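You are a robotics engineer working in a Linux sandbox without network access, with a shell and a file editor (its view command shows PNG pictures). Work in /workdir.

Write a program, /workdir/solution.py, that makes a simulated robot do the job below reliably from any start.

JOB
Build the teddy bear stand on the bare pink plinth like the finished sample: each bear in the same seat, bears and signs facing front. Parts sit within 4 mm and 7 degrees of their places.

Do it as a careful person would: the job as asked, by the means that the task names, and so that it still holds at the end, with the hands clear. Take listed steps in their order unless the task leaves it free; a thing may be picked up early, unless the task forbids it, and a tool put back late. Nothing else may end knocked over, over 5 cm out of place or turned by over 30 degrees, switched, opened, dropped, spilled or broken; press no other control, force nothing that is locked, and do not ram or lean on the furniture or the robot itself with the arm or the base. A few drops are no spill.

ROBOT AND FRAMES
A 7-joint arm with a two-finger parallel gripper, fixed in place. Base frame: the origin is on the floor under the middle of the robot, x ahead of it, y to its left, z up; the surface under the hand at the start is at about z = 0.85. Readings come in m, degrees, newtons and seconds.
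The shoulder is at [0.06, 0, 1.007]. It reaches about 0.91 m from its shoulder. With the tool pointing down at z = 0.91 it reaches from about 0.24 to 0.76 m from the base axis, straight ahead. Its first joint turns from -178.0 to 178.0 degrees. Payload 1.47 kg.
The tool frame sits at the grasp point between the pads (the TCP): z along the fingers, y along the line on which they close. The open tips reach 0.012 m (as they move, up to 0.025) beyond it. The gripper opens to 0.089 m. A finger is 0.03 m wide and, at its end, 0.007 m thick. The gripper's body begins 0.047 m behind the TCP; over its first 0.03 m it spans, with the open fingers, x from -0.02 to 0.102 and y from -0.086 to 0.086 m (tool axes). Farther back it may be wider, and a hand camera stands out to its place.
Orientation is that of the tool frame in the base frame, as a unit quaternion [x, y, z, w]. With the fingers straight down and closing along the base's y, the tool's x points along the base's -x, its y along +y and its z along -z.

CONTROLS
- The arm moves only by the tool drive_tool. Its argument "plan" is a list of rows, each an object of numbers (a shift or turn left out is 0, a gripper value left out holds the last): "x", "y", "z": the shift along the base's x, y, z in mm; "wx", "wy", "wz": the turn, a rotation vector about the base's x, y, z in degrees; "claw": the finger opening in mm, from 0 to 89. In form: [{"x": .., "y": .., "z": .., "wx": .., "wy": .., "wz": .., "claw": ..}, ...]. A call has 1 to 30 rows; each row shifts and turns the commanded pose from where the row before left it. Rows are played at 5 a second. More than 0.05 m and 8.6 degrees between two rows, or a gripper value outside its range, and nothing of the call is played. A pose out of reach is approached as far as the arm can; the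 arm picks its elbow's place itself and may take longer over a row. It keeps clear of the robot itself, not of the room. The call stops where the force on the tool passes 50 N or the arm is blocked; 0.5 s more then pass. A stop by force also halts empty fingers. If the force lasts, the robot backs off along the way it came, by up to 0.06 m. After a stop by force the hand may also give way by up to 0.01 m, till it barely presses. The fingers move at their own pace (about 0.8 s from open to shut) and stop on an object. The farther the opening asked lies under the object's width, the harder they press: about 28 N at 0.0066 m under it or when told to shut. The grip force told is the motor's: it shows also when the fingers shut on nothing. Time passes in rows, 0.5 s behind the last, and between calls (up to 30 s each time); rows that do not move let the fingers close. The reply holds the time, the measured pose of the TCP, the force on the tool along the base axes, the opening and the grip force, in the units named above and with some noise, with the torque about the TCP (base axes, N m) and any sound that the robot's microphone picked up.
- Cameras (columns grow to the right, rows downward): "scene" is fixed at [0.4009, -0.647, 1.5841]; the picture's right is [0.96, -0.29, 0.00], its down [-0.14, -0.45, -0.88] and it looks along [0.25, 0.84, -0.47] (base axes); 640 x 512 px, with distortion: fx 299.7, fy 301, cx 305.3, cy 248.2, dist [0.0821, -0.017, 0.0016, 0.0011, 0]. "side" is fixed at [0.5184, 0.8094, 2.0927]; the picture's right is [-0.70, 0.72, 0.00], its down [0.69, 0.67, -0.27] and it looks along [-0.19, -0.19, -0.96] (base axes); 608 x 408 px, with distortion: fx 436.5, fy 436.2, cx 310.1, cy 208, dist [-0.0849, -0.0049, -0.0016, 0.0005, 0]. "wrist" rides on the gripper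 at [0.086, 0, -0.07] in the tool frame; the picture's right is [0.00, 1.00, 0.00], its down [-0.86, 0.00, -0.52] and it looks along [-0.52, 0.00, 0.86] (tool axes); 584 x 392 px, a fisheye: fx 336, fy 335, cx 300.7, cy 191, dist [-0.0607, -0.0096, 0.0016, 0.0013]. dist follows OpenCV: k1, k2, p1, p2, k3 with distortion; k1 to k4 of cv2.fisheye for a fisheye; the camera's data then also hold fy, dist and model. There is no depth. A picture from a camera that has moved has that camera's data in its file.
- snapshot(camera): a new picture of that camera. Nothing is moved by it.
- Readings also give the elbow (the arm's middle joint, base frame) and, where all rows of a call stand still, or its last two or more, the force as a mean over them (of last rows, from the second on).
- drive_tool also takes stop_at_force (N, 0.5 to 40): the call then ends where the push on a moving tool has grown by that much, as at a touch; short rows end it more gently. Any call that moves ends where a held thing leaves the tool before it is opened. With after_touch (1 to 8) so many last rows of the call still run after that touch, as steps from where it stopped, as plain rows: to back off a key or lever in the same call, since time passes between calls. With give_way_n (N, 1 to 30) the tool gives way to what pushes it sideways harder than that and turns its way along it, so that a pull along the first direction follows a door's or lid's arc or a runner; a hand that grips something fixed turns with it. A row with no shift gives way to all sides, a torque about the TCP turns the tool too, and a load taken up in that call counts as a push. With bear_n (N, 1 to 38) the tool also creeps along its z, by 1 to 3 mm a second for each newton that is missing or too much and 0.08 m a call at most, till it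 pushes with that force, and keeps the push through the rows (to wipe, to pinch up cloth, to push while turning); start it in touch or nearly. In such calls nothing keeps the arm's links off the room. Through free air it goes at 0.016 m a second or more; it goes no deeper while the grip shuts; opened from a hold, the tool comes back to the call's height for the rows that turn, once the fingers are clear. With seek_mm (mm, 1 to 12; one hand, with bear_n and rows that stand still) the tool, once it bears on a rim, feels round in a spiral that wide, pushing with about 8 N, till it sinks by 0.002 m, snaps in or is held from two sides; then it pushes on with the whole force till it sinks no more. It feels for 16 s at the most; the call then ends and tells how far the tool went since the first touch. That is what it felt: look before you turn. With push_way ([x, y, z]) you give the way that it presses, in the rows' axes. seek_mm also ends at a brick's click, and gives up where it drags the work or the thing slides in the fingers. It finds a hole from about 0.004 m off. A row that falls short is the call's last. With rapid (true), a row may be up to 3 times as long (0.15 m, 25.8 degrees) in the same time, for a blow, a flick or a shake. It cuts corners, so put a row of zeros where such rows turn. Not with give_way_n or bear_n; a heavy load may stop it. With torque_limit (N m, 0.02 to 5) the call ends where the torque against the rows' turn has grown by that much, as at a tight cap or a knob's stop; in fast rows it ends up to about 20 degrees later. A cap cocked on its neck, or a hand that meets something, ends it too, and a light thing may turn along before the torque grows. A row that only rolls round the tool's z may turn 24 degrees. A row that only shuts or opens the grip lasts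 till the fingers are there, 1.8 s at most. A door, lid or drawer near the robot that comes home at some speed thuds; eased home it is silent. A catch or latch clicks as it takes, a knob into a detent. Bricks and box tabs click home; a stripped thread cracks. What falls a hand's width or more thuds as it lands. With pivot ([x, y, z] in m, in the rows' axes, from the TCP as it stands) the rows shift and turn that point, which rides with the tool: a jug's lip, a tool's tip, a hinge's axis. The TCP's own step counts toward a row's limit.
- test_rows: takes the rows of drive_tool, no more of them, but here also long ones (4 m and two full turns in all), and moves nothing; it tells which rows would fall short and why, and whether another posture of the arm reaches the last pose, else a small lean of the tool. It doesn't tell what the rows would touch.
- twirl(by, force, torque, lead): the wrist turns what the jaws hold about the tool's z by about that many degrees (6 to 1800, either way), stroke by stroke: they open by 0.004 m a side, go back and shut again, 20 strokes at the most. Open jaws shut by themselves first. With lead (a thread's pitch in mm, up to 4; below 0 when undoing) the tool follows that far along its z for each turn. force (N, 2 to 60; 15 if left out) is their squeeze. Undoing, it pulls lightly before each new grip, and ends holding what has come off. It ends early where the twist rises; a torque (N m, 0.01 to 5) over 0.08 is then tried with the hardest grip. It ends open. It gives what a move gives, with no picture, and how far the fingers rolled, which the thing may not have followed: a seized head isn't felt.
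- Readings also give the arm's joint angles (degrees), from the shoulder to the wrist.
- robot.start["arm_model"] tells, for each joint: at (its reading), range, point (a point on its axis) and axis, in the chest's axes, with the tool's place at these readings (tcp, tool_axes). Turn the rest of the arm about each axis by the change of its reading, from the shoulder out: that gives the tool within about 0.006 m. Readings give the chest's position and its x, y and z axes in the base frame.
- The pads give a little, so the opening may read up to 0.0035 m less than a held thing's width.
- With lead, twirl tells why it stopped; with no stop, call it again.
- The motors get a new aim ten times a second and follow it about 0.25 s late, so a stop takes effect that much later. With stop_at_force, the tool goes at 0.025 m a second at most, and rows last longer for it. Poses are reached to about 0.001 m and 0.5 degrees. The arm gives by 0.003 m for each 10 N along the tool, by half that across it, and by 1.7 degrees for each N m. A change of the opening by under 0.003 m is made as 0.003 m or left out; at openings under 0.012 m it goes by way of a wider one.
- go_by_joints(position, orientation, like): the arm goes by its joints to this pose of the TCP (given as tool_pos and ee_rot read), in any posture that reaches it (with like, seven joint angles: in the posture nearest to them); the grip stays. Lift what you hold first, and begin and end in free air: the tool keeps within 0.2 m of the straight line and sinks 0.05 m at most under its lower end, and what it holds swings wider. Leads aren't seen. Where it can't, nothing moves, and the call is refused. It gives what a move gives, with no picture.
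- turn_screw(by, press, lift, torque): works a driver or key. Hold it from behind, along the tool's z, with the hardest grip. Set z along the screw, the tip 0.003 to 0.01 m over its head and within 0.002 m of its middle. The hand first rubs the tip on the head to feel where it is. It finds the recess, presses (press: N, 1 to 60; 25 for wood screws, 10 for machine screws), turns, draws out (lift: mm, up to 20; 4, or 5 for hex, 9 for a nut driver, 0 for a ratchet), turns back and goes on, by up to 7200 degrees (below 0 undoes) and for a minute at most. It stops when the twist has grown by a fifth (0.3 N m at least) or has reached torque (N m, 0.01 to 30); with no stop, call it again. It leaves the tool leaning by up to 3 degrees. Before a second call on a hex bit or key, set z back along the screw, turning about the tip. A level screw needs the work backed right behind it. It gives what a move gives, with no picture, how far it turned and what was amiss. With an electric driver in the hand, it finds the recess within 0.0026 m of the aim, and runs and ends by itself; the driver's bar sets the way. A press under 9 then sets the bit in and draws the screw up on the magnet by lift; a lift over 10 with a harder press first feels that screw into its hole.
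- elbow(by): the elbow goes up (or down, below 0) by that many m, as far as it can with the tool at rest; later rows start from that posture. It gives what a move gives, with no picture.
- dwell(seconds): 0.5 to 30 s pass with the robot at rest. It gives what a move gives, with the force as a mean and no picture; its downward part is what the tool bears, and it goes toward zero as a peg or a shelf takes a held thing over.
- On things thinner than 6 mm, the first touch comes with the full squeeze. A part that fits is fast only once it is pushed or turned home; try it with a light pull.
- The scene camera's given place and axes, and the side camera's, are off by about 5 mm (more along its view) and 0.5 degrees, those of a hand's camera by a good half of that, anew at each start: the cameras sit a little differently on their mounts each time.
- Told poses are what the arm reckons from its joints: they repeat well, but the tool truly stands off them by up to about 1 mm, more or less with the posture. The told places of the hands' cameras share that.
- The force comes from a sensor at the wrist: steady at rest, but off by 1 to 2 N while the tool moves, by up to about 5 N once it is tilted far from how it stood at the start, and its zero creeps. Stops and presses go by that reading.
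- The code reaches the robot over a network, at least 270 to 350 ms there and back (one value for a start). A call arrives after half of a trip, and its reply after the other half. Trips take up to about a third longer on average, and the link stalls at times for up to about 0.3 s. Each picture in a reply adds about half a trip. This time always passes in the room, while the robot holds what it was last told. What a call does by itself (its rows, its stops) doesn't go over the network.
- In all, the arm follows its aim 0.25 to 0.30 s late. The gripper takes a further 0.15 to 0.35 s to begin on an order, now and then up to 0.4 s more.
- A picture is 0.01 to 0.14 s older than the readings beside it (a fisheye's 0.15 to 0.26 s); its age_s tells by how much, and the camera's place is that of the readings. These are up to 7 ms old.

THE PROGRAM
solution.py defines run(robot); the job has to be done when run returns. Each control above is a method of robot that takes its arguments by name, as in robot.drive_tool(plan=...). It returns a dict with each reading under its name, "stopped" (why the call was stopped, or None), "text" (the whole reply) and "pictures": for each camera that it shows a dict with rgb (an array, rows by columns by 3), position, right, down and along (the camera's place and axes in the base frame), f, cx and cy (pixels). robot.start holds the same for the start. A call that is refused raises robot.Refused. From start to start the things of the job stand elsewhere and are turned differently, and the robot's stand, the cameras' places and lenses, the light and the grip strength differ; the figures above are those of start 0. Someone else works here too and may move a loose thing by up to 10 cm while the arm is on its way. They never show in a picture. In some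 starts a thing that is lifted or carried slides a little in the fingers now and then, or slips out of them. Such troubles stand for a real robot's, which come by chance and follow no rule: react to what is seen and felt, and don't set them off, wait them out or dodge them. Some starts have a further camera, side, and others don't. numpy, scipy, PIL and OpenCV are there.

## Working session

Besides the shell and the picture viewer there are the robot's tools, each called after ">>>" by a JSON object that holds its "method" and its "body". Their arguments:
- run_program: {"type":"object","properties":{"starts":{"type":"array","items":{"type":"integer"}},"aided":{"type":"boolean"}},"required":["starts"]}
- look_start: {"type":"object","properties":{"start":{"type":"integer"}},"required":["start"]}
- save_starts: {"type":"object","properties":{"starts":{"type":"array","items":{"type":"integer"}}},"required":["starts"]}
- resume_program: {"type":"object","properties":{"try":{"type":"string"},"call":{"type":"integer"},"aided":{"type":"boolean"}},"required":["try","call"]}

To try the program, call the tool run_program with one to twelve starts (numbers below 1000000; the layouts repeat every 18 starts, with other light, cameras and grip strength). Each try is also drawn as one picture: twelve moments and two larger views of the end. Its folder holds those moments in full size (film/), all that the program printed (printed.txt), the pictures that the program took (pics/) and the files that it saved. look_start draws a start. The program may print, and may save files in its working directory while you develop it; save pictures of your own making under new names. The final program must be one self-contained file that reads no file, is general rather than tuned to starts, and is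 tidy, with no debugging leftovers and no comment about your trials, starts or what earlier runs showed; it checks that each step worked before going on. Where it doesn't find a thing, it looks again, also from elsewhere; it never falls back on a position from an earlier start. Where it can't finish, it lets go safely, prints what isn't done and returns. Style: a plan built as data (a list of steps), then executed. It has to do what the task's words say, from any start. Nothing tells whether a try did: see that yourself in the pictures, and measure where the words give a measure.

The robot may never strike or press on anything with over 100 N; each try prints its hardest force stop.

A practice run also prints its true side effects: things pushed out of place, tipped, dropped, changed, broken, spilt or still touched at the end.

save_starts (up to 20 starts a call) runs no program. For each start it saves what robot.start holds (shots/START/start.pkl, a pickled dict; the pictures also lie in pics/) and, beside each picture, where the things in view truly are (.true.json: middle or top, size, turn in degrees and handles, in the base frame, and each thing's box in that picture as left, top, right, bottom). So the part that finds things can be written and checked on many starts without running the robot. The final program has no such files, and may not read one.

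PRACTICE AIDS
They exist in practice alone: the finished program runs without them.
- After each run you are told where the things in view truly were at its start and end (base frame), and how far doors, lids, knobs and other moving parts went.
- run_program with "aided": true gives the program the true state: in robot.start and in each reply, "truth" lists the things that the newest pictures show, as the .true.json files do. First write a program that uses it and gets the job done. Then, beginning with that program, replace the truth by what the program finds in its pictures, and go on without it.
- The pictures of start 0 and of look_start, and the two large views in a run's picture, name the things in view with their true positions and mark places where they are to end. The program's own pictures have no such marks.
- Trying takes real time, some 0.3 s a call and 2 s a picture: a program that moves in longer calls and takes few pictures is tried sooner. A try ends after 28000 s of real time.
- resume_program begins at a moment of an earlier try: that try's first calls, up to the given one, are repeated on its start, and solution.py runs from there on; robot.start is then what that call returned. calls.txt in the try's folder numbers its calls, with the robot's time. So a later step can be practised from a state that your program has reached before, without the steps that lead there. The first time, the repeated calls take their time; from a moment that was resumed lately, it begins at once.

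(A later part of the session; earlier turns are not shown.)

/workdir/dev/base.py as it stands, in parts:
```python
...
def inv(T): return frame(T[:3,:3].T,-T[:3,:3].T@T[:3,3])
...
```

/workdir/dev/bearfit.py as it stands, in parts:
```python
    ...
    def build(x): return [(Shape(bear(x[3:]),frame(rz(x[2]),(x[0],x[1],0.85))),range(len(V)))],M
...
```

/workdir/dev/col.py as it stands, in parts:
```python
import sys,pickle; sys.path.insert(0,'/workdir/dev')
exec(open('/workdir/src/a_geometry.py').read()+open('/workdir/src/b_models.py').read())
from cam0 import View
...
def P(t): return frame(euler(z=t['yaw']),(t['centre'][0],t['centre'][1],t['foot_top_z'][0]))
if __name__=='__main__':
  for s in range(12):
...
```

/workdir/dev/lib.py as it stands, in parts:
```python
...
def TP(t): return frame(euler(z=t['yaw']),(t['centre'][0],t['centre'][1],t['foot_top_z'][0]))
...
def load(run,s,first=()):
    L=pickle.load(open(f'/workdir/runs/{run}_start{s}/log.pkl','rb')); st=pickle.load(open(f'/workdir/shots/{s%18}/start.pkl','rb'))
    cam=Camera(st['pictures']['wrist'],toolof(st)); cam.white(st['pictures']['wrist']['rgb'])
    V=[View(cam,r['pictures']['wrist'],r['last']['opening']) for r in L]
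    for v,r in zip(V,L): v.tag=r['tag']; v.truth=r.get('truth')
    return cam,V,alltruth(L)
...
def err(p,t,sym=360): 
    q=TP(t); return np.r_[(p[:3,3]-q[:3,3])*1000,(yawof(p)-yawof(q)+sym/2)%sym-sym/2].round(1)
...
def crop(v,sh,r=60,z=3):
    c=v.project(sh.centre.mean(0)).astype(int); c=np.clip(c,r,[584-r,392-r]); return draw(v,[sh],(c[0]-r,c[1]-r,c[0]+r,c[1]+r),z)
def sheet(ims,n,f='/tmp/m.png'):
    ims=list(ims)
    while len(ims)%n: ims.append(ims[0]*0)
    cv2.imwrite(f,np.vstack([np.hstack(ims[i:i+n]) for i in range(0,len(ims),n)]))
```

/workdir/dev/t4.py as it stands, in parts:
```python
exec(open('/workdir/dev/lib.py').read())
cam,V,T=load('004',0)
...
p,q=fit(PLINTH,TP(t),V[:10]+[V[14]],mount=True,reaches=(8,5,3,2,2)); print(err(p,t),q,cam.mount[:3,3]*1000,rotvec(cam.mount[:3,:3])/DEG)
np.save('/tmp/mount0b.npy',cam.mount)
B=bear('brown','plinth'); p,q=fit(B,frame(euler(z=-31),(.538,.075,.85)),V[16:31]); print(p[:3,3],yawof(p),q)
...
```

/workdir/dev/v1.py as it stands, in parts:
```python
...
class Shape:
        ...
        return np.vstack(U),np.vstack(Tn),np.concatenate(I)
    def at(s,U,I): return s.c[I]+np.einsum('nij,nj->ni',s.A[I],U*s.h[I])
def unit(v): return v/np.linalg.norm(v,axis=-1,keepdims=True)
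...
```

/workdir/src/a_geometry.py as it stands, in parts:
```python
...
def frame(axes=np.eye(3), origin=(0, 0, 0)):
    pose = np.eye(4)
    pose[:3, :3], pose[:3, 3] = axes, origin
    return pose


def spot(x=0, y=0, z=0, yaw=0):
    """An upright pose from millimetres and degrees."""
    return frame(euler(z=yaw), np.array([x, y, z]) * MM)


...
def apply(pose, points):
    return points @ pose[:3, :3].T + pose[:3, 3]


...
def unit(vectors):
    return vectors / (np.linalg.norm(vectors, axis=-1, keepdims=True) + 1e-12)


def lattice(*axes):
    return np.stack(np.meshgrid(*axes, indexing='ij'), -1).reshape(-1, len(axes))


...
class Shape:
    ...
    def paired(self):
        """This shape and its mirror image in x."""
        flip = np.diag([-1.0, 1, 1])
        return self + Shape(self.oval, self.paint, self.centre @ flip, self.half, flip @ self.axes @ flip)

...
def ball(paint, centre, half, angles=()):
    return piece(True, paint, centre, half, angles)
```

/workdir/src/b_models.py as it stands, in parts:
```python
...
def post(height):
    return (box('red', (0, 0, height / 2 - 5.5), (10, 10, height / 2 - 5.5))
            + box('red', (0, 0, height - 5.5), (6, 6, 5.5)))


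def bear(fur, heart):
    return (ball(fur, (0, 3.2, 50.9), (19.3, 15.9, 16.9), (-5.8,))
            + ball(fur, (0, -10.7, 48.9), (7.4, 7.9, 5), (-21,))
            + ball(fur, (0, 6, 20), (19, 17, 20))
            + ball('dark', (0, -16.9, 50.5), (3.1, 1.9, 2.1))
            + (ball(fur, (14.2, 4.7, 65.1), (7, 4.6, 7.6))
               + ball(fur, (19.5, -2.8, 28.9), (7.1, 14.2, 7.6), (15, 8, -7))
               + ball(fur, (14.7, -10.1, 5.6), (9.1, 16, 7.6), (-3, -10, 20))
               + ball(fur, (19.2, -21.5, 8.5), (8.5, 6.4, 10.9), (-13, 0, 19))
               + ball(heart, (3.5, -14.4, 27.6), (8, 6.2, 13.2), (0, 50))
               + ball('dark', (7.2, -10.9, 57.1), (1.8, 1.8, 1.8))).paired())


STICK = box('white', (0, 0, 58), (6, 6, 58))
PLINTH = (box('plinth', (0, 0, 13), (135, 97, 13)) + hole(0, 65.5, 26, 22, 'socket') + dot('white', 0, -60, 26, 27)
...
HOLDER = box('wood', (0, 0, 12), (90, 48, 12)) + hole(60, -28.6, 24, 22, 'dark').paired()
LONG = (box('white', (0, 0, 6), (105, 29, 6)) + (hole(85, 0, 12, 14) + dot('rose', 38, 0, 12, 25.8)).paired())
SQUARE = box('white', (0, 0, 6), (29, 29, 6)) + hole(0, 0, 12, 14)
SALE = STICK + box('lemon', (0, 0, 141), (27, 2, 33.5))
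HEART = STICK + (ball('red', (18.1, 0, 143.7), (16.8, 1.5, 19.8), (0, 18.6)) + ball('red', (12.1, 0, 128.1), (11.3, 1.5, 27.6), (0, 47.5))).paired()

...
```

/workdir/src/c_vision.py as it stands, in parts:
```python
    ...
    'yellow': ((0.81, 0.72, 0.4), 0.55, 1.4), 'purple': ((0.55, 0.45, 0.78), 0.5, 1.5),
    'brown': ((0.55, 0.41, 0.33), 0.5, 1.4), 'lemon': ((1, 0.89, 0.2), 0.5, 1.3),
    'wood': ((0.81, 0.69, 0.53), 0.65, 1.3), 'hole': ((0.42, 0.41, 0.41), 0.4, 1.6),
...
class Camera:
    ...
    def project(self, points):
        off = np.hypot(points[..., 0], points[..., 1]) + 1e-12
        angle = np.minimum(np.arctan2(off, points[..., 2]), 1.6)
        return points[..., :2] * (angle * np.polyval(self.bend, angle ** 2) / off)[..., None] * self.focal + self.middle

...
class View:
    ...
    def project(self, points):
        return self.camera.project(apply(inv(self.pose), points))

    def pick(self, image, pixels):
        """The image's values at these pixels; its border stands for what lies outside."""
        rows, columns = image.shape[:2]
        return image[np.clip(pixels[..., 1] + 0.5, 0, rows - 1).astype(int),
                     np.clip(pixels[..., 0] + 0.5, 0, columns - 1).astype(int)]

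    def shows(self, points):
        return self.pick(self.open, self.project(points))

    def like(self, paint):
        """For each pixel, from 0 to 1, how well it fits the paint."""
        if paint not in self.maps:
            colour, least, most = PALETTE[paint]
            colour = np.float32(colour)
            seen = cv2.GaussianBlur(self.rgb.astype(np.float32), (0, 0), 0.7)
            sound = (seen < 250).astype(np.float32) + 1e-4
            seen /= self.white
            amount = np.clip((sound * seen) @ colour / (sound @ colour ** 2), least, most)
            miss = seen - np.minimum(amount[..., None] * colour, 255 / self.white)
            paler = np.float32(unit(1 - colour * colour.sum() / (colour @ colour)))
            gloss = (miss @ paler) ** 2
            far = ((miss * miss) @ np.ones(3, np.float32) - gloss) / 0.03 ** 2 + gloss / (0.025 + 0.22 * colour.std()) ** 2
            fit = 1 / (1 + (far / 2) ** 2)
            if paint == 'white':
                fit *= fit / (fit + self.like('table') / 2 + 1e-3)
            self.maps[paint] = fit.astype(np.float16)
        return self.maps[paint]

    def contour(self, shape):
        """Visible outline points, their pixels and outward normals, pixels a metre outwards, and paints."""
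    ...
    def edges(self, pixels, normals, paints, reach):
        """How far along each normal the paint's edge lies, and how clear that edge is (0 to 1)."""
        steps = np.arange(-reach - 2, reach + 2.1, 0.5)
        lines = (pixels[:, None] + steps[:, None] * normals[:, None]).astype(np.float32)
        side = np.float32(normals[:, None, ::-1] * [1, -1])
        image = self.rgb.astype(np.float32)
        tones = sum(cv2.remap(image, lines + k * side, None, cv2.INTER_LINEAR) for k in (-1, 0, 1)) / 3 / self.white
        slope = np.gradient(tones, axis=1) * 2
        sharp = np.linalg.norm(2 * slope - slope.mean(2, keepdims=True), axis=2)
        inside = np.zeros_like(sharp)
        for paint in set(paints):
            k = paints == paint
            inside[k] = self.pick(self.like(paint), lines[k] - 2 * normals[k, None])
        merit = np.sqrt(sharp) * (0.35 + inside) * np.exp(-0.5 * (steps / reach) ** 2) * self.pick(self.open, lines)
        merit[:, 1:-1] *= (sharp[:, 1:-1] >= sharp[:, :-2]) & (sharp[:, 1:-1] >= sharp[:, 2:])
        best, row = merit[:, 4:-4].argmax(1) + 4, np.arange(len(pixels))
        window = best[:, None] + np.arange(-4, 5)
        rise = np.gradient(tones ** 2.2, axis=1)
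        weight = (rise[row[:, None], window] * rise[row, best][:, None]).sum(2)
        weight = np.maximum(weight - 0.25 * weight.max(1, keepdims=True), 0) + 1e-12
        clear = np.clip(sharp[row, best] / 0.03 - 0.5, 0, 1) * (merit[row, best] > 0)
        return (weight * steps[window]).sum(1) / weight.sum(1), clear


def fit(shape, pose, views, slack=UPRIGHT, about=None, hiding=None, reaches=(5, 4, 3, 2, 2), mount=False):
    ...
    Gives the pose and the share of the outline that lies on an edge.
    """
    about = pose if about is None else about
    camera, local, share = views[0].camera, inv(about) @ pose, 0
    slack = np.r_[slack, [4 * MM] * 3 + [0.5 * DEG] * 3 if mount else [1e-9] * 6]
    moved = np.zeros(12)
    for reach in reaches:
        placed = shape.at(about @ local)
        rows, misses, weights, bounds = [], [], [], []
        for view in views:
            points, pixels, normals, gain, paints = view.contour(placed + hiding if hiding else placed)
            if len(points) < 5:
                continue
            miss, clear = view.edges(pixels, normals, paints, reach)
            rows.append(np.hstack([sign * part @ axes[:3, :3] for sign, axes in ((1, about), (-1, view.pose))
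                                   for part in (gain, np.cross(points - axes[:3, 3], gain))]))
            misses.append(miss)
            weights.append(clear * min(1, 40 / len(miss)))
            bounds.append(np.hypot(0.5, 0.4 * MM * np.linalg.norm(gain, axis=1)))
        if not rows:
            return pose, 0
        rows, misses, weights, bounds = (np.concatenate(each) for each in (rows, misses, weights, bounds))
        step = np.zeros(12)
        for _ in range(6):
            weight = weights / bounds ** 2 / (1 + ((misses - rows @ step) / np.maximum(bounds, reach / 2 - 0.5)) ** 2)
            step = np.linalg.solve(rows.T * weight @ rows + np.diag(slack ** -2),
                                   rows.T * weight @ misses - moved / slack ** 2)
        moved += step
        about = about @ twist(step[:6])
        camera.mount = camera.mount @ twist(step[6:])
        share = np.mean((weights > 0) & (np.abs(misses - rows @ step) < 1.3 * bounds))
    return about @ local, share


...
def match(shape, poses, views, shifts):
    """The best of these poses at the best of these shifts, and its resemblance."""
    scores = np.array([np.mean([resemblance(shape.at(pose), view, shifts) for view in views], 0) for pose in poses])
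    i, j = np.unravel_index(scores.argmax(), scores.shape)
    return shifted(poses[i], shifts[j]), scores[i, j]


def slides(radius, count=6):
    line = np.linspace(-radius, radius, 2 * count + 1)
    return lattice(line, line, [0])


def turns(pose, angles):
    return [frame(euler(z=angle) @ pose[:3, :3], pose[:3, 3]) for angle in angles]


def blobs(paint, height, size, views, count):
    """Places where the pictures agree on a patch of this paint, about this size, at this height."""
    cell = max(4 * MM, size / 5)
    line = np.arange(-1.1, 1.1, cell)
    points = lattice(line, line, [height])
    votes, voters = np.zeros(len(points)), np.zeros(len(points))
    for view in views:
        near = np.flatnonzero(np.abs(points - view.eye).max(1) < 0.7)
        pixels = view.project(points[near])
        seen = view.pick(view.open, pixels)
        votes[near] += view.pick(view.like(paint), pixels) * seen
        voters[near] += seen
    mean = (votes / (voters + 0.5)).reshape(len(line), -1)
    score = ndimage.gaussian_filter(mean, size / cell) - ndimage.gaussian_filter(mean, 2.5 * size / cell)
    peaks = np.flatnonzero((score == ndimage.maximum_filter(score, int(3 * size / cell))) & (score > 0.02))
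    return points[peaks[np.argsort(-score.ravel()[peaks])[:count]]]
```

View /tmp/m.png

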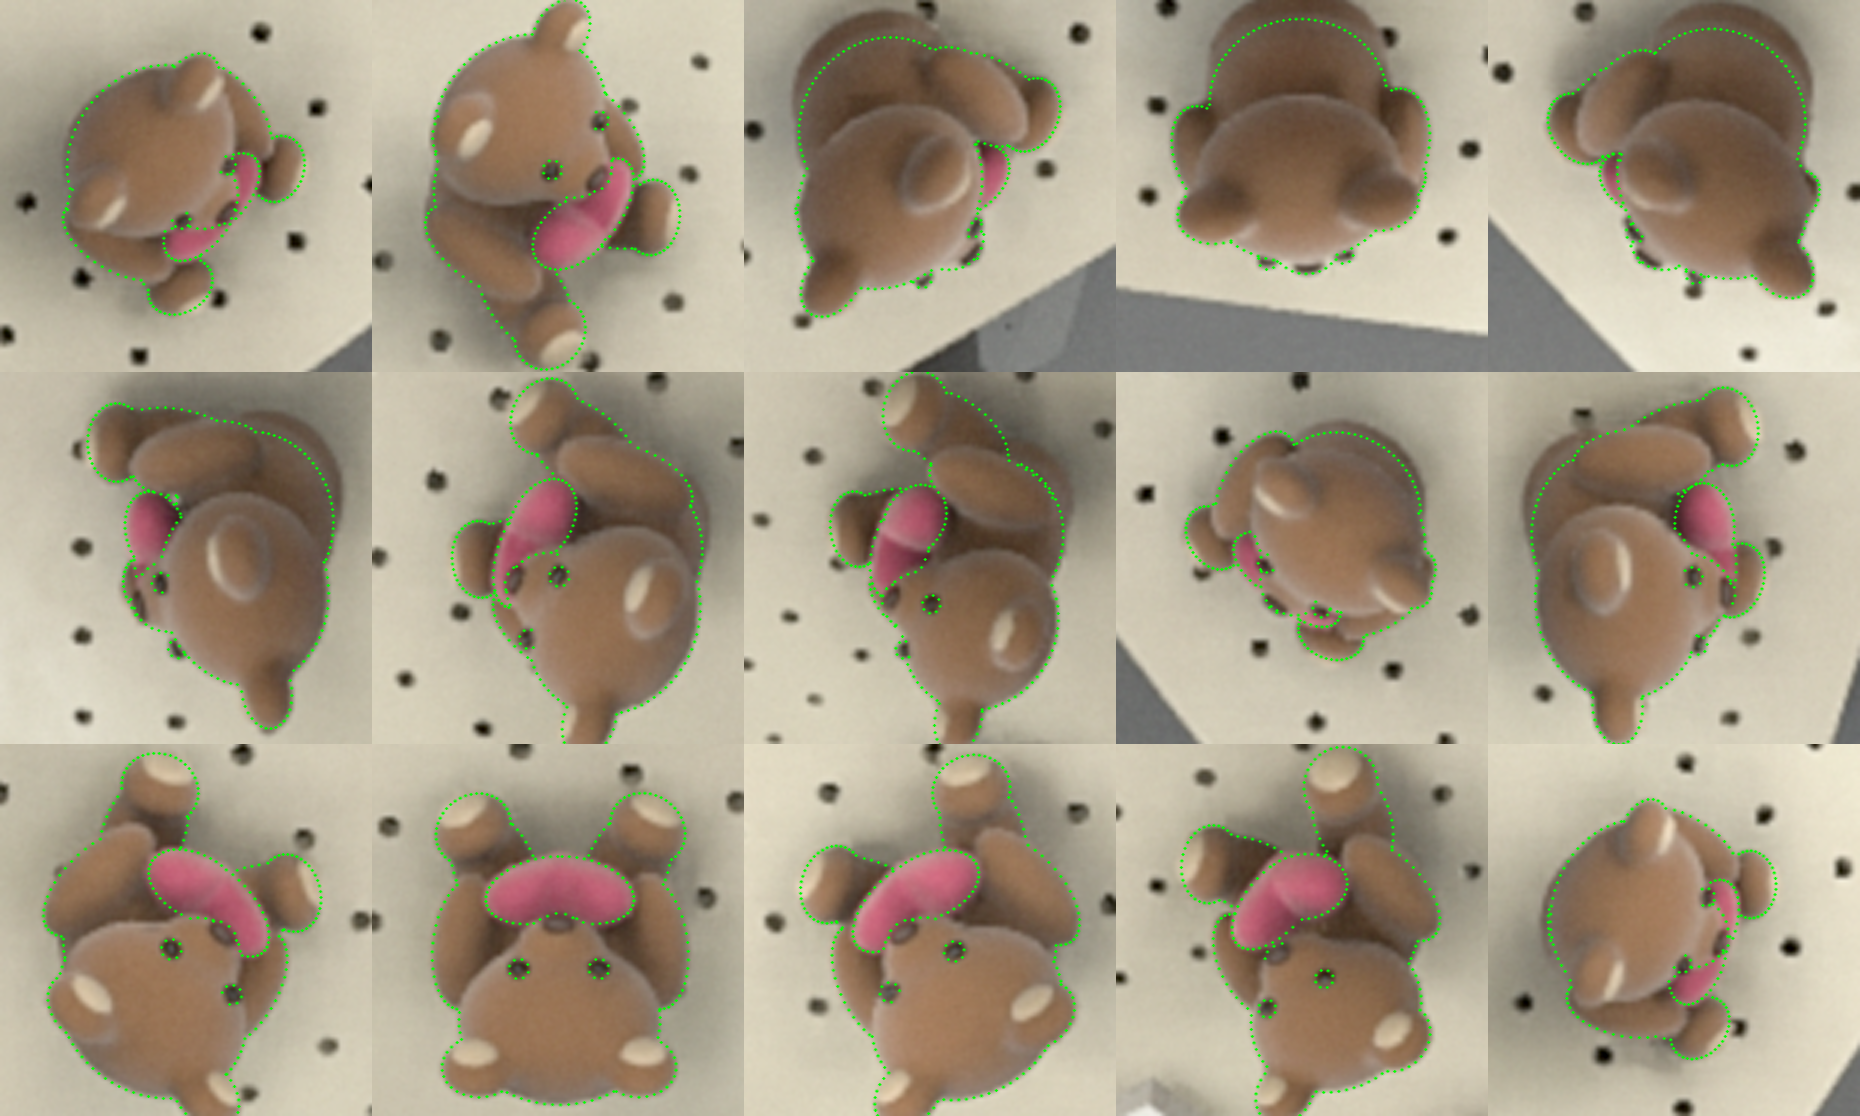

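```bash
cd /workdir; cat > dev/t5.py <<'E'
exec(open('/workdir/dev/lib.py').read())
from scipy.optimize import least_squares
def shapefit(build,x0,sig,V,reaches,n=1):
    "build(x)-> list of (shape, views)"
    x=np.array(x0,float)
    for R in reaches:
        obs=[]
        for k,(sh,vs) in enumerate(build(x)):
            for v in vs:
                X,uv,nn,g,pa=v.contour(sh)
                if len(X)<5: continue
                off,cl=v.edges(uv,nn,pa,R)
                U=((X-sh.centre[:,None])@sh.axes)/sh.half[:,None]
                d=np.where(sh.oval[:,None],np.abs(np.linalg.norm(U,axis=2)-1),np.abs(np.abs(U).max(2)-1)); I=d.argmin(0); U=U[I,np.arange(len(I))]
                obs.append((k,U,I,X,g,off,np.sqrt(cl)/np.hypot(.5,.4*MM*np.linalg.norm(g,axis=1))))
        def res(y):
            B=build(y); out=[]
            for k,U,I,X,g,off,w in obs:
                sh=B[k][0]; Y=sh.centre[I]+np.einsum('nij,nj->ni',sh.axes[I],U*sh.half[I]); out.append((((Y-X)*g).sum(1)-off)*w)
            return np.concatenate(out+[(y-x0)/sig])
        o=least_squares(res,x,loss='cauchy',f_scale=max(1,R/3),x_scale='jac',max_nfev=6); x=o.x
        print(R,np.median(np.abs(res(x))).round(3))
    return x
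if __name__=='__main__':
    cam,V,T=load('004',0); cam.mount=np.load('/tmp/mount0b.npy')
    spec=[('brown',0,(0,3.2,50.9),(19.3,15.9,16.9),(-5.8,0,0)),('brown',0,(0,-10.7,48.9),(7.4,7.9,5),(-21,0,0)),('brown',0,(0,6,20),(19,17,20),(0,0,0)),('brown',0,(0,6,3),(19,19,4),(0,0,0)),
    ('dark',0,(0,-16.9,50.5),(3.1,1.9,2.1),(0,0,0)),('brown',1,(14.2,4.7,65.1),(7,4.6,7.6),(0,0,0)),('brown',1,(19.5,-2.8,28.9),(7.1,14.2,7.6),(15,8,-7)),('brown',1,(14.7,-10.1,7),(8,16,7),(0,0,20)),
    ('brown',1,(19.2,-21.5,9.5),(8.5,6.4,9.5),(-13,0,19)),('plinth',1,(3.5,-14.4,27.6),(8,6.2,13.2),(0,50,0)),('dark',1,(7.2,-10.9,57.1),(1.8,1.8,1.8),(0,0,0))]
    x0=[538.45,75.05,-30.5]; sg=[.1,.1,1]
    for k,(p,m,c,h,a) in enumerate(spec):
        x0+=list(c)+list(h)+list(a); z=.15 if k in(3,7,8) else .6
        sg+=[.6 if m else 1e-4,.6,z,.5,.5,z]+([3,3,3] if k in(6,9) else [3,.001,3] if k in(7,8) else [.001]*3)
    def mk(x):
        sh=None
        for k,(p,m,*_) in enumerate(spec):
            y=x[3+9*k:12+9*k]; b=ball(p,y[:3],np.abs(y[3:6]),y[6:]); b=b.paired() if m else b; sh=sh+b if sh else b
        return sh.at(spot(x[0],x[1],850,x[2]))
    x=shapefit(lambda x:[(mk(x),V[16:31])],np.array(x0),np.array(sg),V,(6,4,3,3,2))
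    print(x[:3]); print(x[3:].reshape(-1,9).round(1))
    ims=[]
    for v in V[16:31]:
        v.rgb=(255*(v.rgb/255)**0.7).astype(np.uint8); ims.append(crop(v,mk(x),70,2))
    sheet(ims,5)
E
python dev/t5.py
```

```text
6 0.559
4 0.416
3 0.365
3 0.368
2 0.337
[538.465  75.055 -30.555]
[[  0.    3.3  51.8  19.4  15.7  16.2  -5.8  -0.   -0. ]
 [ -0.  -10.6  49.    7.1   8.    3.8 -21.   -0.   -0. ]
 [  0.    6.8  19.5  20.3  17.   19.9   0.   -0.    0. ]
 [  0.    9.5   6.3  20.1  17.3   4.    0.    0.    0. ]
 [ -0.  -17.   50.9   3.2   2.    2.1  -0.   -0.    0. ]
 [ 14.2   4.8  65.3   7.1   4.9   7.7  -0.    0.    0. ]
 [ 19.7  -2.7  29.1   7.   14.2   7.6  15.4   9.   -6.2]
 [ 14.6 -10.2   5.8   9.2  16.1   7.1   1.3  -0.   19.1]
 [ 19.2 -21.5   8.6   8.6   6.7  10.9 -14.6  -0.   17.8]
 [  3.1 -14.4  27.5   8.3   6.1  13.6   0.9  50.1   1.9]
 [  7.3 -11.   57.4   2.    1.6   2.   -0.    0.    0. ]]
```

View /tmp/m.png

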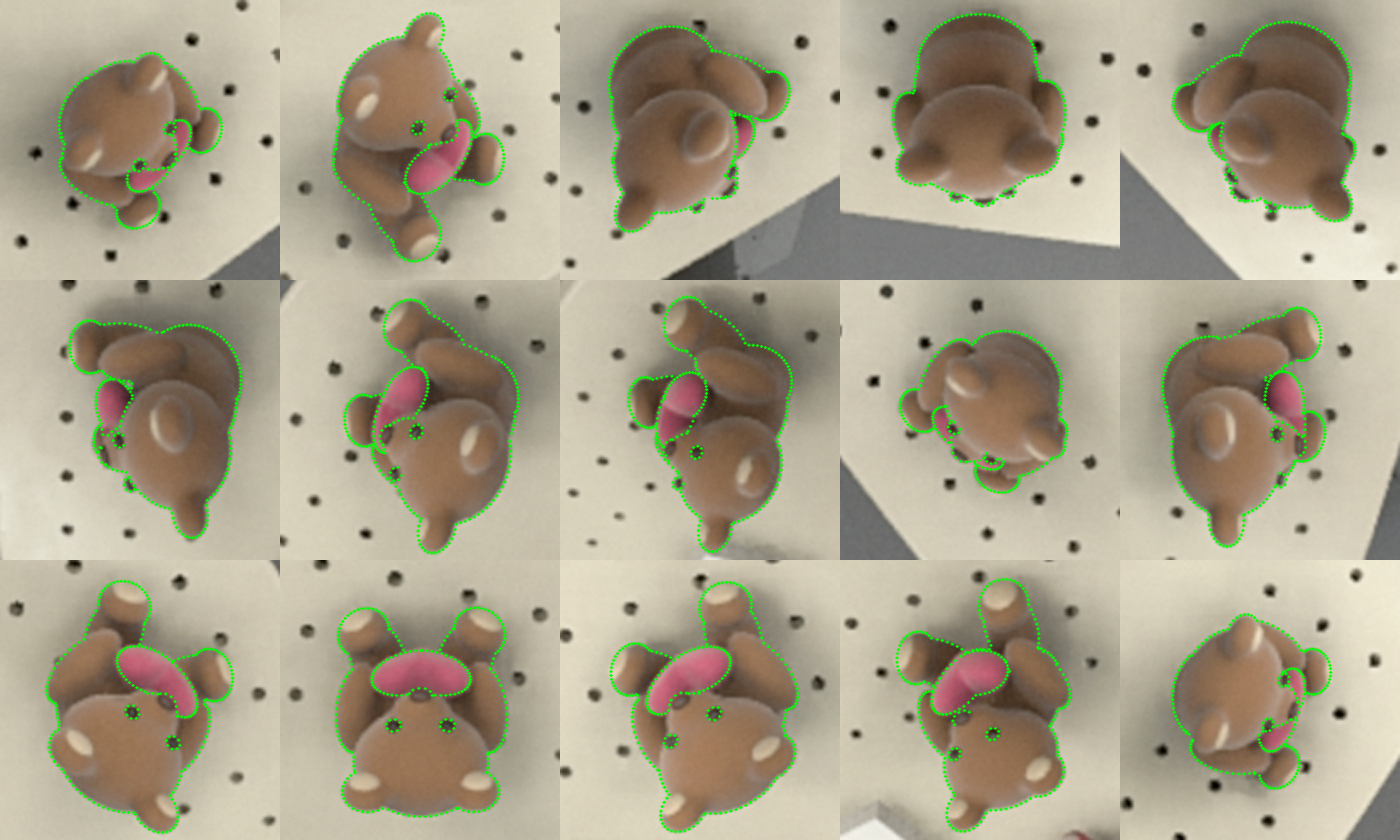

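```bash
cd /workdir/src; python - <<'E'
s=open('b_models.py').read()
a=s.index("def bear("); b=s.index("STICK =")
s=s[:a]+'''def bear(fur, heart):
    return (ball(fur, (0, 3.3, 51.8), (19.4, 15.7, 16.2), (-6,)) + ball(fur, (0, -10.6, 49), (7.1, 8, 4), (-21,))
            + ball(fur, (0, 6.8, 19.5), (20.3, 17, 19.5)) + ball(fur, (0, 9.5, 6.3), (20.1, 17.3, 4))
            + (ball(fur, (14.2, 4.8, 65.3), (7.1, 4.9, 7.7))
               + ball(fur, (19.7, -2.7, 29.1), (7, 14.2, 7.6), (15, 9, -6))
               + ball(fur, (14.6, -10.2, 6.3), (9, 16.1, 6.8), (0, 0, 19))
               + ball(fur, (19.2, -21.5, 9.3), (8.5, 6.6, 10), (-14, 0, 18))
               + ball(heart, (3.1, -14.4, 27.5), (8.3, 6.1, 13.6), (0, 50))
               + ball('dark', (7.3, -11, 57.4), (1.9, 1.7, 1.9))).paired())


'''+s[b:]
s=s.replace("HEART = STICK + (ball","HEART = STICK + ball('red', (0, 0, 133), (14, 1.5, 20)) + (ball")
open('b_models.py','w').write(s)
E
cd /workdir; cat > dev/t6.py <<'E'
exec(open('/workdir/dev/lib.py').read())
M=pickle.load(open('/tmp/mounts.pkl','rb'))
K={'short post':(post(74),'red',0,37,8,4),'tall post':(post(129),'red',6,70,8,4),'long step':(LONG,'white',0,12,35,2),'square step':(SQUARE,'white',0,12,18,4),
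 'sale sign':(SALE,'lemon',6,141,10,2),'heart sign':(HEART,'red',6,140,10,2),'post holder':(HOLDER,'wood',0,24,35,1)}
for f,h in dict(red='white',yellow='brown',purple='plinth',pink='plinth',white='red',brown='plinth').items(): K[f+' bear']=(bear(f,h),f,0,40,14,1)
def best_views(c,views,n=3):
    def cost(v): return np.linalg.norm(c-v.eye)*(1+(np.linalg.norm(v.project(c)-v.camera.middle)/400)**2)+1-v.shows(c+lattice(*[[-.025,0,.025]]*3)).mean()
    return sorted([v for v in views if v.shows(c)],key=cost)[:n]
for s in map(int,sys.argv[1:]):
    cam,V,T=load('007',s); cam.mount=M[s]; V=V[1:11]+V[12:]; t0=time.time(); print('start',s)
    for name,(sh,paint,z0,h,size,sym) in K.items():
        out=[]
        for c in blobs(paint,0.85+(z0+h)*MM,size*MM,V,6):
            vs=best_views(c,V)
            if not vs: continue
            p,sc=match(sh,turns(frame(origin=c-[0,0,h*MM]),range(0,360//sym,15)),vs,slides(1.3*size*MM,5))
            if sc<0.15: continue
            p,sc=match(sh,turns(p,(-5,0,5)),vs,slides(3*MM,2))
            p,q=fit(sh,p,vs); sc=match(sh,[p],vs,np.zeros((1,3)))[1]
            tt=[t for t in T if t['name']==('pocket bear' if 'bear' in name else name) and np.linalg.norm(np.array(t['centre'][:2])-p[:2,3])<0.012]
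            out.append(f"{sc:.2f}/{q:.2f}"+(str(err(p,tt[0],360/sym)[[0,1,3]]) if tt else 'x'))
        print('  ',name,' '.join(out))
    print(round(time.time()-t0))
E
python dev/t6.py 0 5 3
```

```text
start 0
   short post 0.56/0.89[-0.4 -0.1  0.8] 0.56/0.96[ 0.2  0.3 -0.1] 0.40/0.37x 0.26/0.39x 0.24/0.46x
   tall post 0.23/0.49x 0.42/0.71[ 0.  -0.7  7.1] 0.21/0.52x 0.20/0.48x
   long step 0.13/0.48x 0.69/0.91[-0.3  0.1  0.3]
   square step 0.38/0.41x 0.77/0.67[-0.1  0.4 -0.2] 0.52/0.71x 0.49/0.54x 0.38/0.44x 0.32/0.21x
   sale sign 0.21/0.80[ 0.  -0.5  0.1] 0.21/0.76x
   heart sign 0.27/0.45x 0.20/0.67[-0.8 -0.8  1.7]
   post holder 0.51/0.77[ 0.1 -0.  -0.2]
   red bear 0.38/0.82[0.4 0.2 0.1] 0.22/0.41x 0.17/0.39x 0.21/0.38x
   yellow bear 0.54/0.73[ 0.4 -0.1 -0.1] 0.29/0.41x
   purple bear 0.62/0.87[ 0.4  0.7 -0.5] 0.27/0.35x
   pink bear 0.61/0.65[ 0.9  0.5 -0.9] 0.26/0.53x 0.26/0.36x 0.24/0.39x 0.23/0.43x 0.26/0.42x
   white bear 0.36/0.41x 0.46/0.28x 0.44/0.26x 0.36/0.25x 0.37/0.26x 0.08/0.40x
   brown bear 0.57/0.84[ 0.8  0.3 -0.2] 0.48/0.41x 0.51/0.48x 0.34/0.51x 0.19/0.36x 0.16/0.59x
25
start 5
   short post 0.54/0.94[ 0.7 -0.1  1.1] 0.32/0.51x 0.25/0.41x 0.47/0.35x 0.52/0.92[0.3 0.2 2.8] 0.50/0.96x
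   tall post 0.35/0.71x 0.40/0.75[ 0.7 -0.7  3.6] 0.22/0.29x 0.22/0.50x
   long step 0.12/0.53x
   square step 0.32/0.32x 0.41/0.38x 0.33/0.24x 0.24/0.02x 0.20/0.09x 0.26/0.04x
   sale sign 
   heart sign 0.14/0.36x 0.31/0.73[-0.6 -0.6  1.5] 0.31/0.72[-0.6 -0.6  1.4]
   post holder 0.48/0.86[ 0.2 -0.4  0. ]
   red bear 0.30/0.86[-0.3  0.   0.7] 0.15/0.35x 0.23/0.45x
   yellow bear 0.44/0.81[ 1.1  1.1 -0.7] 0.19/0.48x
   purple bear 0.58/0.85[ 0.3  0.7 -0.6] 0.27/0.34x
   pink bear 0.54/0.70[ 1.2  0.6 -0.6] 0.16/0.47x 0.19/0.40x 0.19/0.43x 0.22/0.20x 0.21/0.45x
   white bear 0.32/0.32x 0.17/0.24x 0.29/0.14x 0.23/0.40x 0.25/0.21x 0.38/0.00x
   brown bear 0.60/0.82[ 1.3  1.1 -0.3] 0.37/0.44x 0.41/0.56x 0.31/0.57x
23
start 3
   short post 0.33/0.49x 0.52/0.91[-1.1 -0.2  1.3] 0.25/0.38x 0.39/0.72[-0.7  0.6  4.1]
   tall post 0.30/0.37x 0.34/0.75[-1.2 -0.7  1.4] 0.19/0.40x 0.14/0.54x 0.19/0.47x
   long step 0.21/0.38x 0.24/0.36x
   square step 0.25/0.45x 0.30/0.14x 0.57/0.81[-0.2 -0.3 -0.2] 0.34/0.14x 0.21/0.55x 0.35/0.42x
   sale sign 0.20/0.77x 0.20/0.78[-0.7  0.3  0.3]
   heart sign 
   post holder 0.46/0.79[-1.2 -0.1  0.2]
   red bear 0.40/0.85[0.6 0.9 0.6] 0.28/0.42x
   yellow bear 0.61/0.73[0.6 0.3 0.2] 0.27/0.41x
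   purple bear 0.61/0.81[ 0.5  0.7 -0.1] 0.36/0.38x
   pink bear 0.54/0.67[0.3 0.9 0.9] 0.21/0.45x 0.20/0.45x 0.20/0.43x 0.20/0.38x
   white bear 0.40/0.41x 0.46/0.24x 0.47/0.21x 0.21/0.42x 0.27/0.31x
   brown bear 0.60/0.85[-0.2  1.   0.1] 0.10/0.39x 0.17/0.46x
25
```

```bash
cd /workdir; cat > /tmp/v.py <<'E'
exec(open('/workdir/dev/lib.py').read())
ims=[]
for s,i in ((0,8),(5,8),(3,4)):
    cam,V,T=load('007',s); v=V[i]
    g=lambda k:(v.like(k).astype(float)*255).astype(np.uint8)
    ims+=[v.rgb[:,:,::-1],np.dstack([g('white'),g('lemon'),g('red')]),np.dstack([g('floor'),g('table'),g('wood')])]
sheet(ims,3)
E
python /tmp/v.py
```

```text
(no output)
```

View /tmp/m.png

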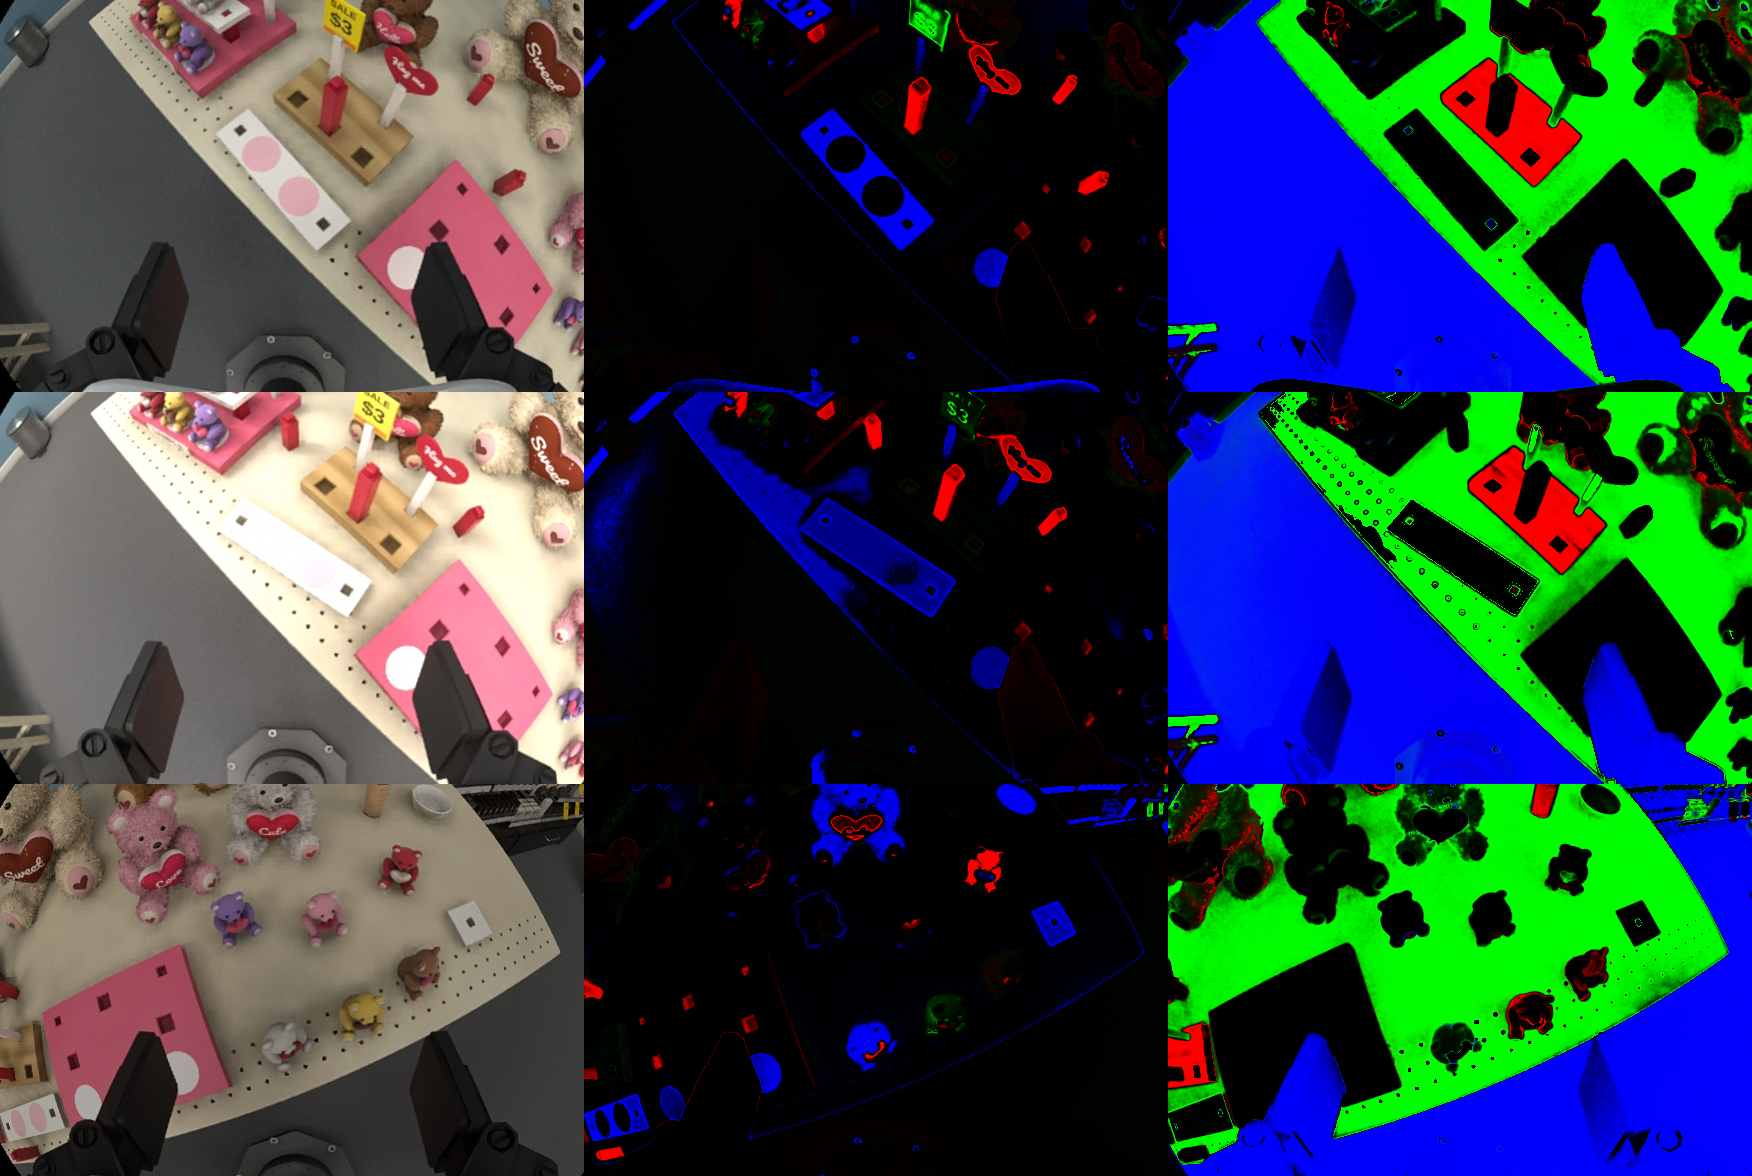

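```bash
cd /workdir; cat > /tmp/v.py <<'E'
exec(open('/workdir/dev/lib.py').read())
M=pickle.load(open('/tmp/mounts.pkl','rb')); R={}
for s in range(12):
    cam,V,T=load('007',s); cam.mount=M[s]
    for t in T:
        if t['name']=='sale sign':
            for v in V[8:10]:
                X=apply(TP(t),lattice(np.linspace(-.022,.022,20),[-.002],np.linspace(.125,.17,20))); uv=v.project(X)
                if v.shows(X).all(): c=v.pick(v.rgb,uv)/v.white; c=c[c[:,0]>np.percentile(c[:,0],70)]; R.setdefault('lemon',[]).append(np.median(c,0))
        if t['name']=='pocket bear':
            for v in V[2:7]:
                X=apply(TP(t),np.array([[0,.003,.055],[.007,-.018,.03],[-.007,-.018,.03]])); uv=v.project(X)
                if v.shows(X).all() and unit(inv(TP(t))[:3,:3]@(v.eye-X[0]))[1]<-0.2:
                    f=max(('red','pink','yellow','purple','white','brown'),key=lambda k:v.pick(v.like(k),uv[0]))
                    R.setdefault(f,[]).extend(v.pick(v.rgb,uv[1:])/v.white)
for k,a in R.items(): a=np.array(a); print(k,len(a),np.median(a,0),np.percentile(a,20,axis=0),np.percentile(a,80,axis=0))
E
python /tmp/v.py
```

```text
lemon 19 [nan nan nan] [nan nan nan] [nan nan nan]
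pink 48 [0.737 0.375 0.484] [0.692 0.306 0.418] [0.774 0.436 0.54 ]
red 56 [0.919 0.896 0.954] [0.735 0.683 0.708] [0.996 0.975 1.039]
purple 58 [0.878 0.439 0.615] [0.791 0.376 0.556] [0.959 0.504 0.689]
brown 14 [0.719 0.392 0.518] [0.622 0.352 0.433] [0.807 0.483 0.577]
white 4 [0.456 0.196 0.224] [0.443 0.162 0.192] [0.514 0.232 0.262]
yellow 20 [0.524 0.429 0.4  ] [0.48  0.377 0.366] [0.55  0.462 0.426]
numpy/_core/fromnumeric.py:3860: RuntimeWarning: Mean of empty slice.
  return _methods._mean(a, axis=axis, dtype=dtype,
numpy/_core/_methods.py:136: RuntimeWarning: invalid value encountered in divide
  ret = um.true_divide(
```

```bash
cd /workdir; sed -i 's/c\[:,0\]>np.percentile/c[:,0]>=np.percentile/' /tmp/v.py; python /tmp/v.py | head -1
cd src; python - <<'E'
s=open('c_vision.py').read()
s=s.replace("""            sound = (seen < 250).astype(np.float32) + 1e-4
            seen /= self.white
            amount = np.clip((sound * seen) @ colour / (sound @ colour ** 2), least, most)
""","""            sound = (seen < 250).astype(np.float32)
            seen /= self.white
            burnt = cv2.split((1 - sound) * seen / colour)
            amount = (sound * seen) @ colour / (sound @ colour ** 2 + 1e-6)
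            amount = np.clip(np.max([amount, *burnt], axis=0), least, most)
""")
s=s.replace("""        return (weight * steps[window]).sum(1) / weight.sum(1), clear""","""        return (weight * steps[window]).sum(1) / weight.sum(1), clear * np.clip(0.3 + 2 * inside[row, best], 0, 1)""")
s=s.replace("""            weights.append(clear * min(1, 40 / len(miss)))
""","""            clears.append(clear)
            weights.append(clear * min(1, 40 / len(miss)))
""").replace("rows, misses, weights, bounds = [], [], [], []","rows, misses, clears, weights, bounds = [], [], [], [], []").replace("rows, misses, weights, bounds = (np.concatenate(each) for each in (rows, misses, weights, bounds))","rows, misses, clears, weights, bounds = map(np.concatenate, (rows, misses, clears, weights, bounds))")
s=s.replace("share = np.mean((weights > 0) & (np.abs(misses - rows @ step) < 1.3 * bounds))","share = np.mean(clears * (np.abs(misses - rows @ step) < 1.3 * bounds))")
s=s.replace("'lemon': ((1, 0.89, 0.2), 0.5, 1.3)","'lemon': ((1.08, 0.97, 0.12), 0.5, 1.3), 'stick': ((0.95, 0.92, 0.98), 0.5, 1.4),\n    'berry': ((0.78, 0.39, 0.52), 0.5, 1.4)")
a=s.index("def blobs(")
s=s[:a]+'''def chart(paint, points, views):
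    """For each point, how well the pictures that show it agree on this paint there."""
    votes, voters = np.zeros(len(points)), np.zeros(len(points))
    for view in views:
        near = np.flatnonzero(np.abs(points - view.eye).max(1) < 0.7)
        pixels = view.project(points[near])
        seen = view.pick(view.open, pixels)
        votes[near] += view.pick(view.like(paint), pixels) * seen
        voters[near] += seen
    return votes / (voters + 0.5)


def blobs(paint, height, size, table, views):
    """Places over the table with a patch of this paint, about this size, at this height; the clearest first."""
    cell = max(4 * MM, size / 4)
    line = np.arange(-1.05, 1.05, cell)
    points = lattice(line, line, [table])
    top = ndimage.gaussian_filter(chart('table', points, views).reshape(len(line), -1), (0.03 + size) / cell)
    patch = chart(paint, points + height * UP, views).reshape(len(line), -1)
    score = ndimage.gaussian_filter(patch, size / cell) - ndimage.gaussian_filter(patch, 2.5 * size / cell)
    peaks = np.flatnonzero((score == ndimage.maximum_filter(score, int(3 * size / cell))) & (score > 0.02) & (top > 0.1))
    return points[peaks[np.argsort(-score.ravel()[peaks])]] + height * UP


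'''
open('c_vision.py','w').write(s)
s=open('b_models.py').read()
s=s.replace("STICK = box('white'","STICK = box('stick'").replace("SALE = STICK + box('lemon', (0, 0, 141), (27, 2, 33.5))","SALE = box('lemon', (0, 0, 141), (27, 2, 33.5)) + STICK").replace("HEART = STICK + ball('red', (0, 0, 133), (14, 1.5, 20)) + ","HEART = ball('red', (0, 0, 133), (14, 1.5, 20)) + STICK + ")
open('b_models.py','w').write(s)
E
cd ..; sed -i "s/blobs(paint,0.85+(z0+h)\*MM,size\*MM,V,6)/blobs(paint,(z0+h)*MM,size*MM,0.85,V)[:8]/; s/='plinth'/='berry'/g" dev/t6.py; python dev/t6.py 0 5 3
```

```text
lemon 19 [1.131 1.054 0.212] [1.107 1.027 0.087] [1.158 1.07  0.284]
start 0
   short post 0.56/0.73[-0.5 -0.   1.2] 0.56/0.91[ 0.2  0.4 -0.1] 0.43/0.29x 0.26/0.34x 0.25/0.34x 0.22/0.39x 0.14/0.44x
   tall post 0.22/0.34x 0.42/0.57[ 0.1 -0.8  8. ] 0.21/0.33x 0.18/0.21x 0.20/0.29x 0.18/0.44x
   long step 0.33/0.33x 0.69/0.89[-0.3  0.1  0.3] 0.17/0.04x
   square step 0.38/0.30x 0.77/0.66[-0.1  0.4 -0.2] 0.38/0.59x 0.49/0.49x 0.30/0.07x 0.31/0.07x 0.22/0.06x 0.29/0.41x
   sale sign 0.45/0.66[-0.1 -0.5  0.1] 0.40/0.63x 0.18/0.28x
   heart sign 0.27/0.09x 0.43/0.59[-0.8 -0.8  1.5] 0.14/0.13x
   post holder 0.51/0.65[ 0.1 -0.1 -0.2]
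   red bear 0.38/0.58[0.4 0.2 0.1] 0.22/0.14x 0.18/0.09x 0.21/0.24x
   yellow bear 0.54/0.61[ 0.4  0.  -0.1] 0.26/0.27x
   purple bear 0.60/0.72[ 0.4  0.7 -0.5] 0.31/0.22x
   pink bear 0.63/0.54[ 0.9  0.6 -0.8] 0.25/0.26x 0.28/0.23x 0.24/0.20x 0.24/0.32x 0.24/0.31x
   white bear 0.35/0.25x 0.45/0.19x 0.35/0.17x 0.33/0.10x 0.28/0.17x 0.41/0.53[-0.3  0.5 -0.3] 0.30/0.05x 0.28/0.19x
   brown bear 0.58/0.69[ 0.9  0.4 -0.1] 0.54/0.37x 0.21/0.18x 0.17/0.31x 0.20/0.39x 0.19/0.18x
38
start 5
   short post 0.54/0.79[ 0.7 -0.2  1.1] 0.30/0.34x 0.52/0.83[0.3 0.2 2.7] 0.20/0.26x 0.48/0.28x 0.51/0.86x 0.31/0.44x 0.24/0.38x
   tall post 0.35/0.57x 0.40/0.55[ 0.7 -0.6  4.6] 0.18/0.28x 0.22/0.46x 0.22/0.46x
   long step 0.64/0.60[ 1.1 -0.5 -0.3] 0.21/0.33x 0.21/0.15x 0.19/0.13x 0.28/0.10x
   square step 0.34/0.27x 0.24/0.08x 0.25/0.08x 0.25/0.06x 0.34/0.43x 0.46/0.66[ 1.5  0.8 -0. ] 0.12/0.50x 0.22/0.54x
   sale sign 0.33/0.48x 0.26/0.36x 0.19/0.47[ 0.  -0.4  0.3]
   heart sign 0.48/0.66[-0.6 -0.5  1.7] 0.19/0.08x 0.48/0.65[-0.6 -0.6  1.6] 0.23/0.04x
   post holder 0.46/0.71[ 0.2 -0.6  0.1]
   red bear 0.30/0.56[-0.3 -0.   0.7] 0.16/0.16x 0.25/0.21x 0.32/0.30x
   yellow bear 0.44/0.64[ 1.2  1.1 -0.7] 0.18/0.25x
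   purple bear 0.53/0.69[ 0.3  0.7 -0.7] 0.30/0.16x
   pink bear 0.55/0.58[ 1.3  0.7 -0.6] 0.14/0.31x 0.16/0.23x 0.18/0.26x 0.21/0.31x 0.22/0.25x 0.14/0.11x
   white bear 0.32/0.20x 0.34/0.16x 0.35/0.24x 0.35/0.15x 0.33/0.00x 0.24/0.26x 0.33/0.47[ 0.9  1.7 -0.1] 0.16/0.15x
   brown bear 0.61/0.67[ 1.4  1.2 -0.1] 0.41/0.38x 0.19/0.27x 0.21/0.24x 0.19/0.66x
35
start 3
   short post 0.38/0.36x 0.51/0.74[-1.1 -0.1  1.3] 0.25/0.26x 0.19/0.23x 0.39/0.59[-0.7  0.4  4.1]
   tall post 0.29/0.23x 0.33/0.55[-1.4 -1.3  6. ] 0.17/0.30x 0.15/0.32x 0.19/0.31x
   long step 0.62/0.85[-0.7 -0.   0.1]
   square step 0.26/0.25x 0.30/0.06x 0.57/0.80[-0.2 -0.3 -0.2] 0.45/0.48x 0.23/0.22x 0.20/0.32x
   sale sign 0.44/0.62[-0.8  0.4  0.3] 0.41/0.62x
   heart sign 0.35/0.52[-1.3 -0.5  1.6]
   post holder 0.46/0.58[-1.2 -0.2  0.2]
   red bear 0.40/0.62[0.7 0.9 0.4] 0.29/0.27x
   yellow bear 0.61/0.63[0.6 0.3 0. ] 0.24/0.29x
   purple bear 0.57/0.69[ 0.5  0.8 -0.1] 0.32/0.20x
   pink bear 0.56/0.56[0.4 1.  1. ] 0.23/0.25x 0.18/0.33x 0.22/0.29x 0.23/0.33x
   white bear 0.40/0.33x 0.44/0.13x 0.42/0.50[0.2 1.  0.3] 0.19/0.25x 0.21/0.17x 0.17/0.18x 0.21/0.22x
   brown bear 0.62/0.76[-0.2  1.   0. ] 0.12/0.18x
35
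```

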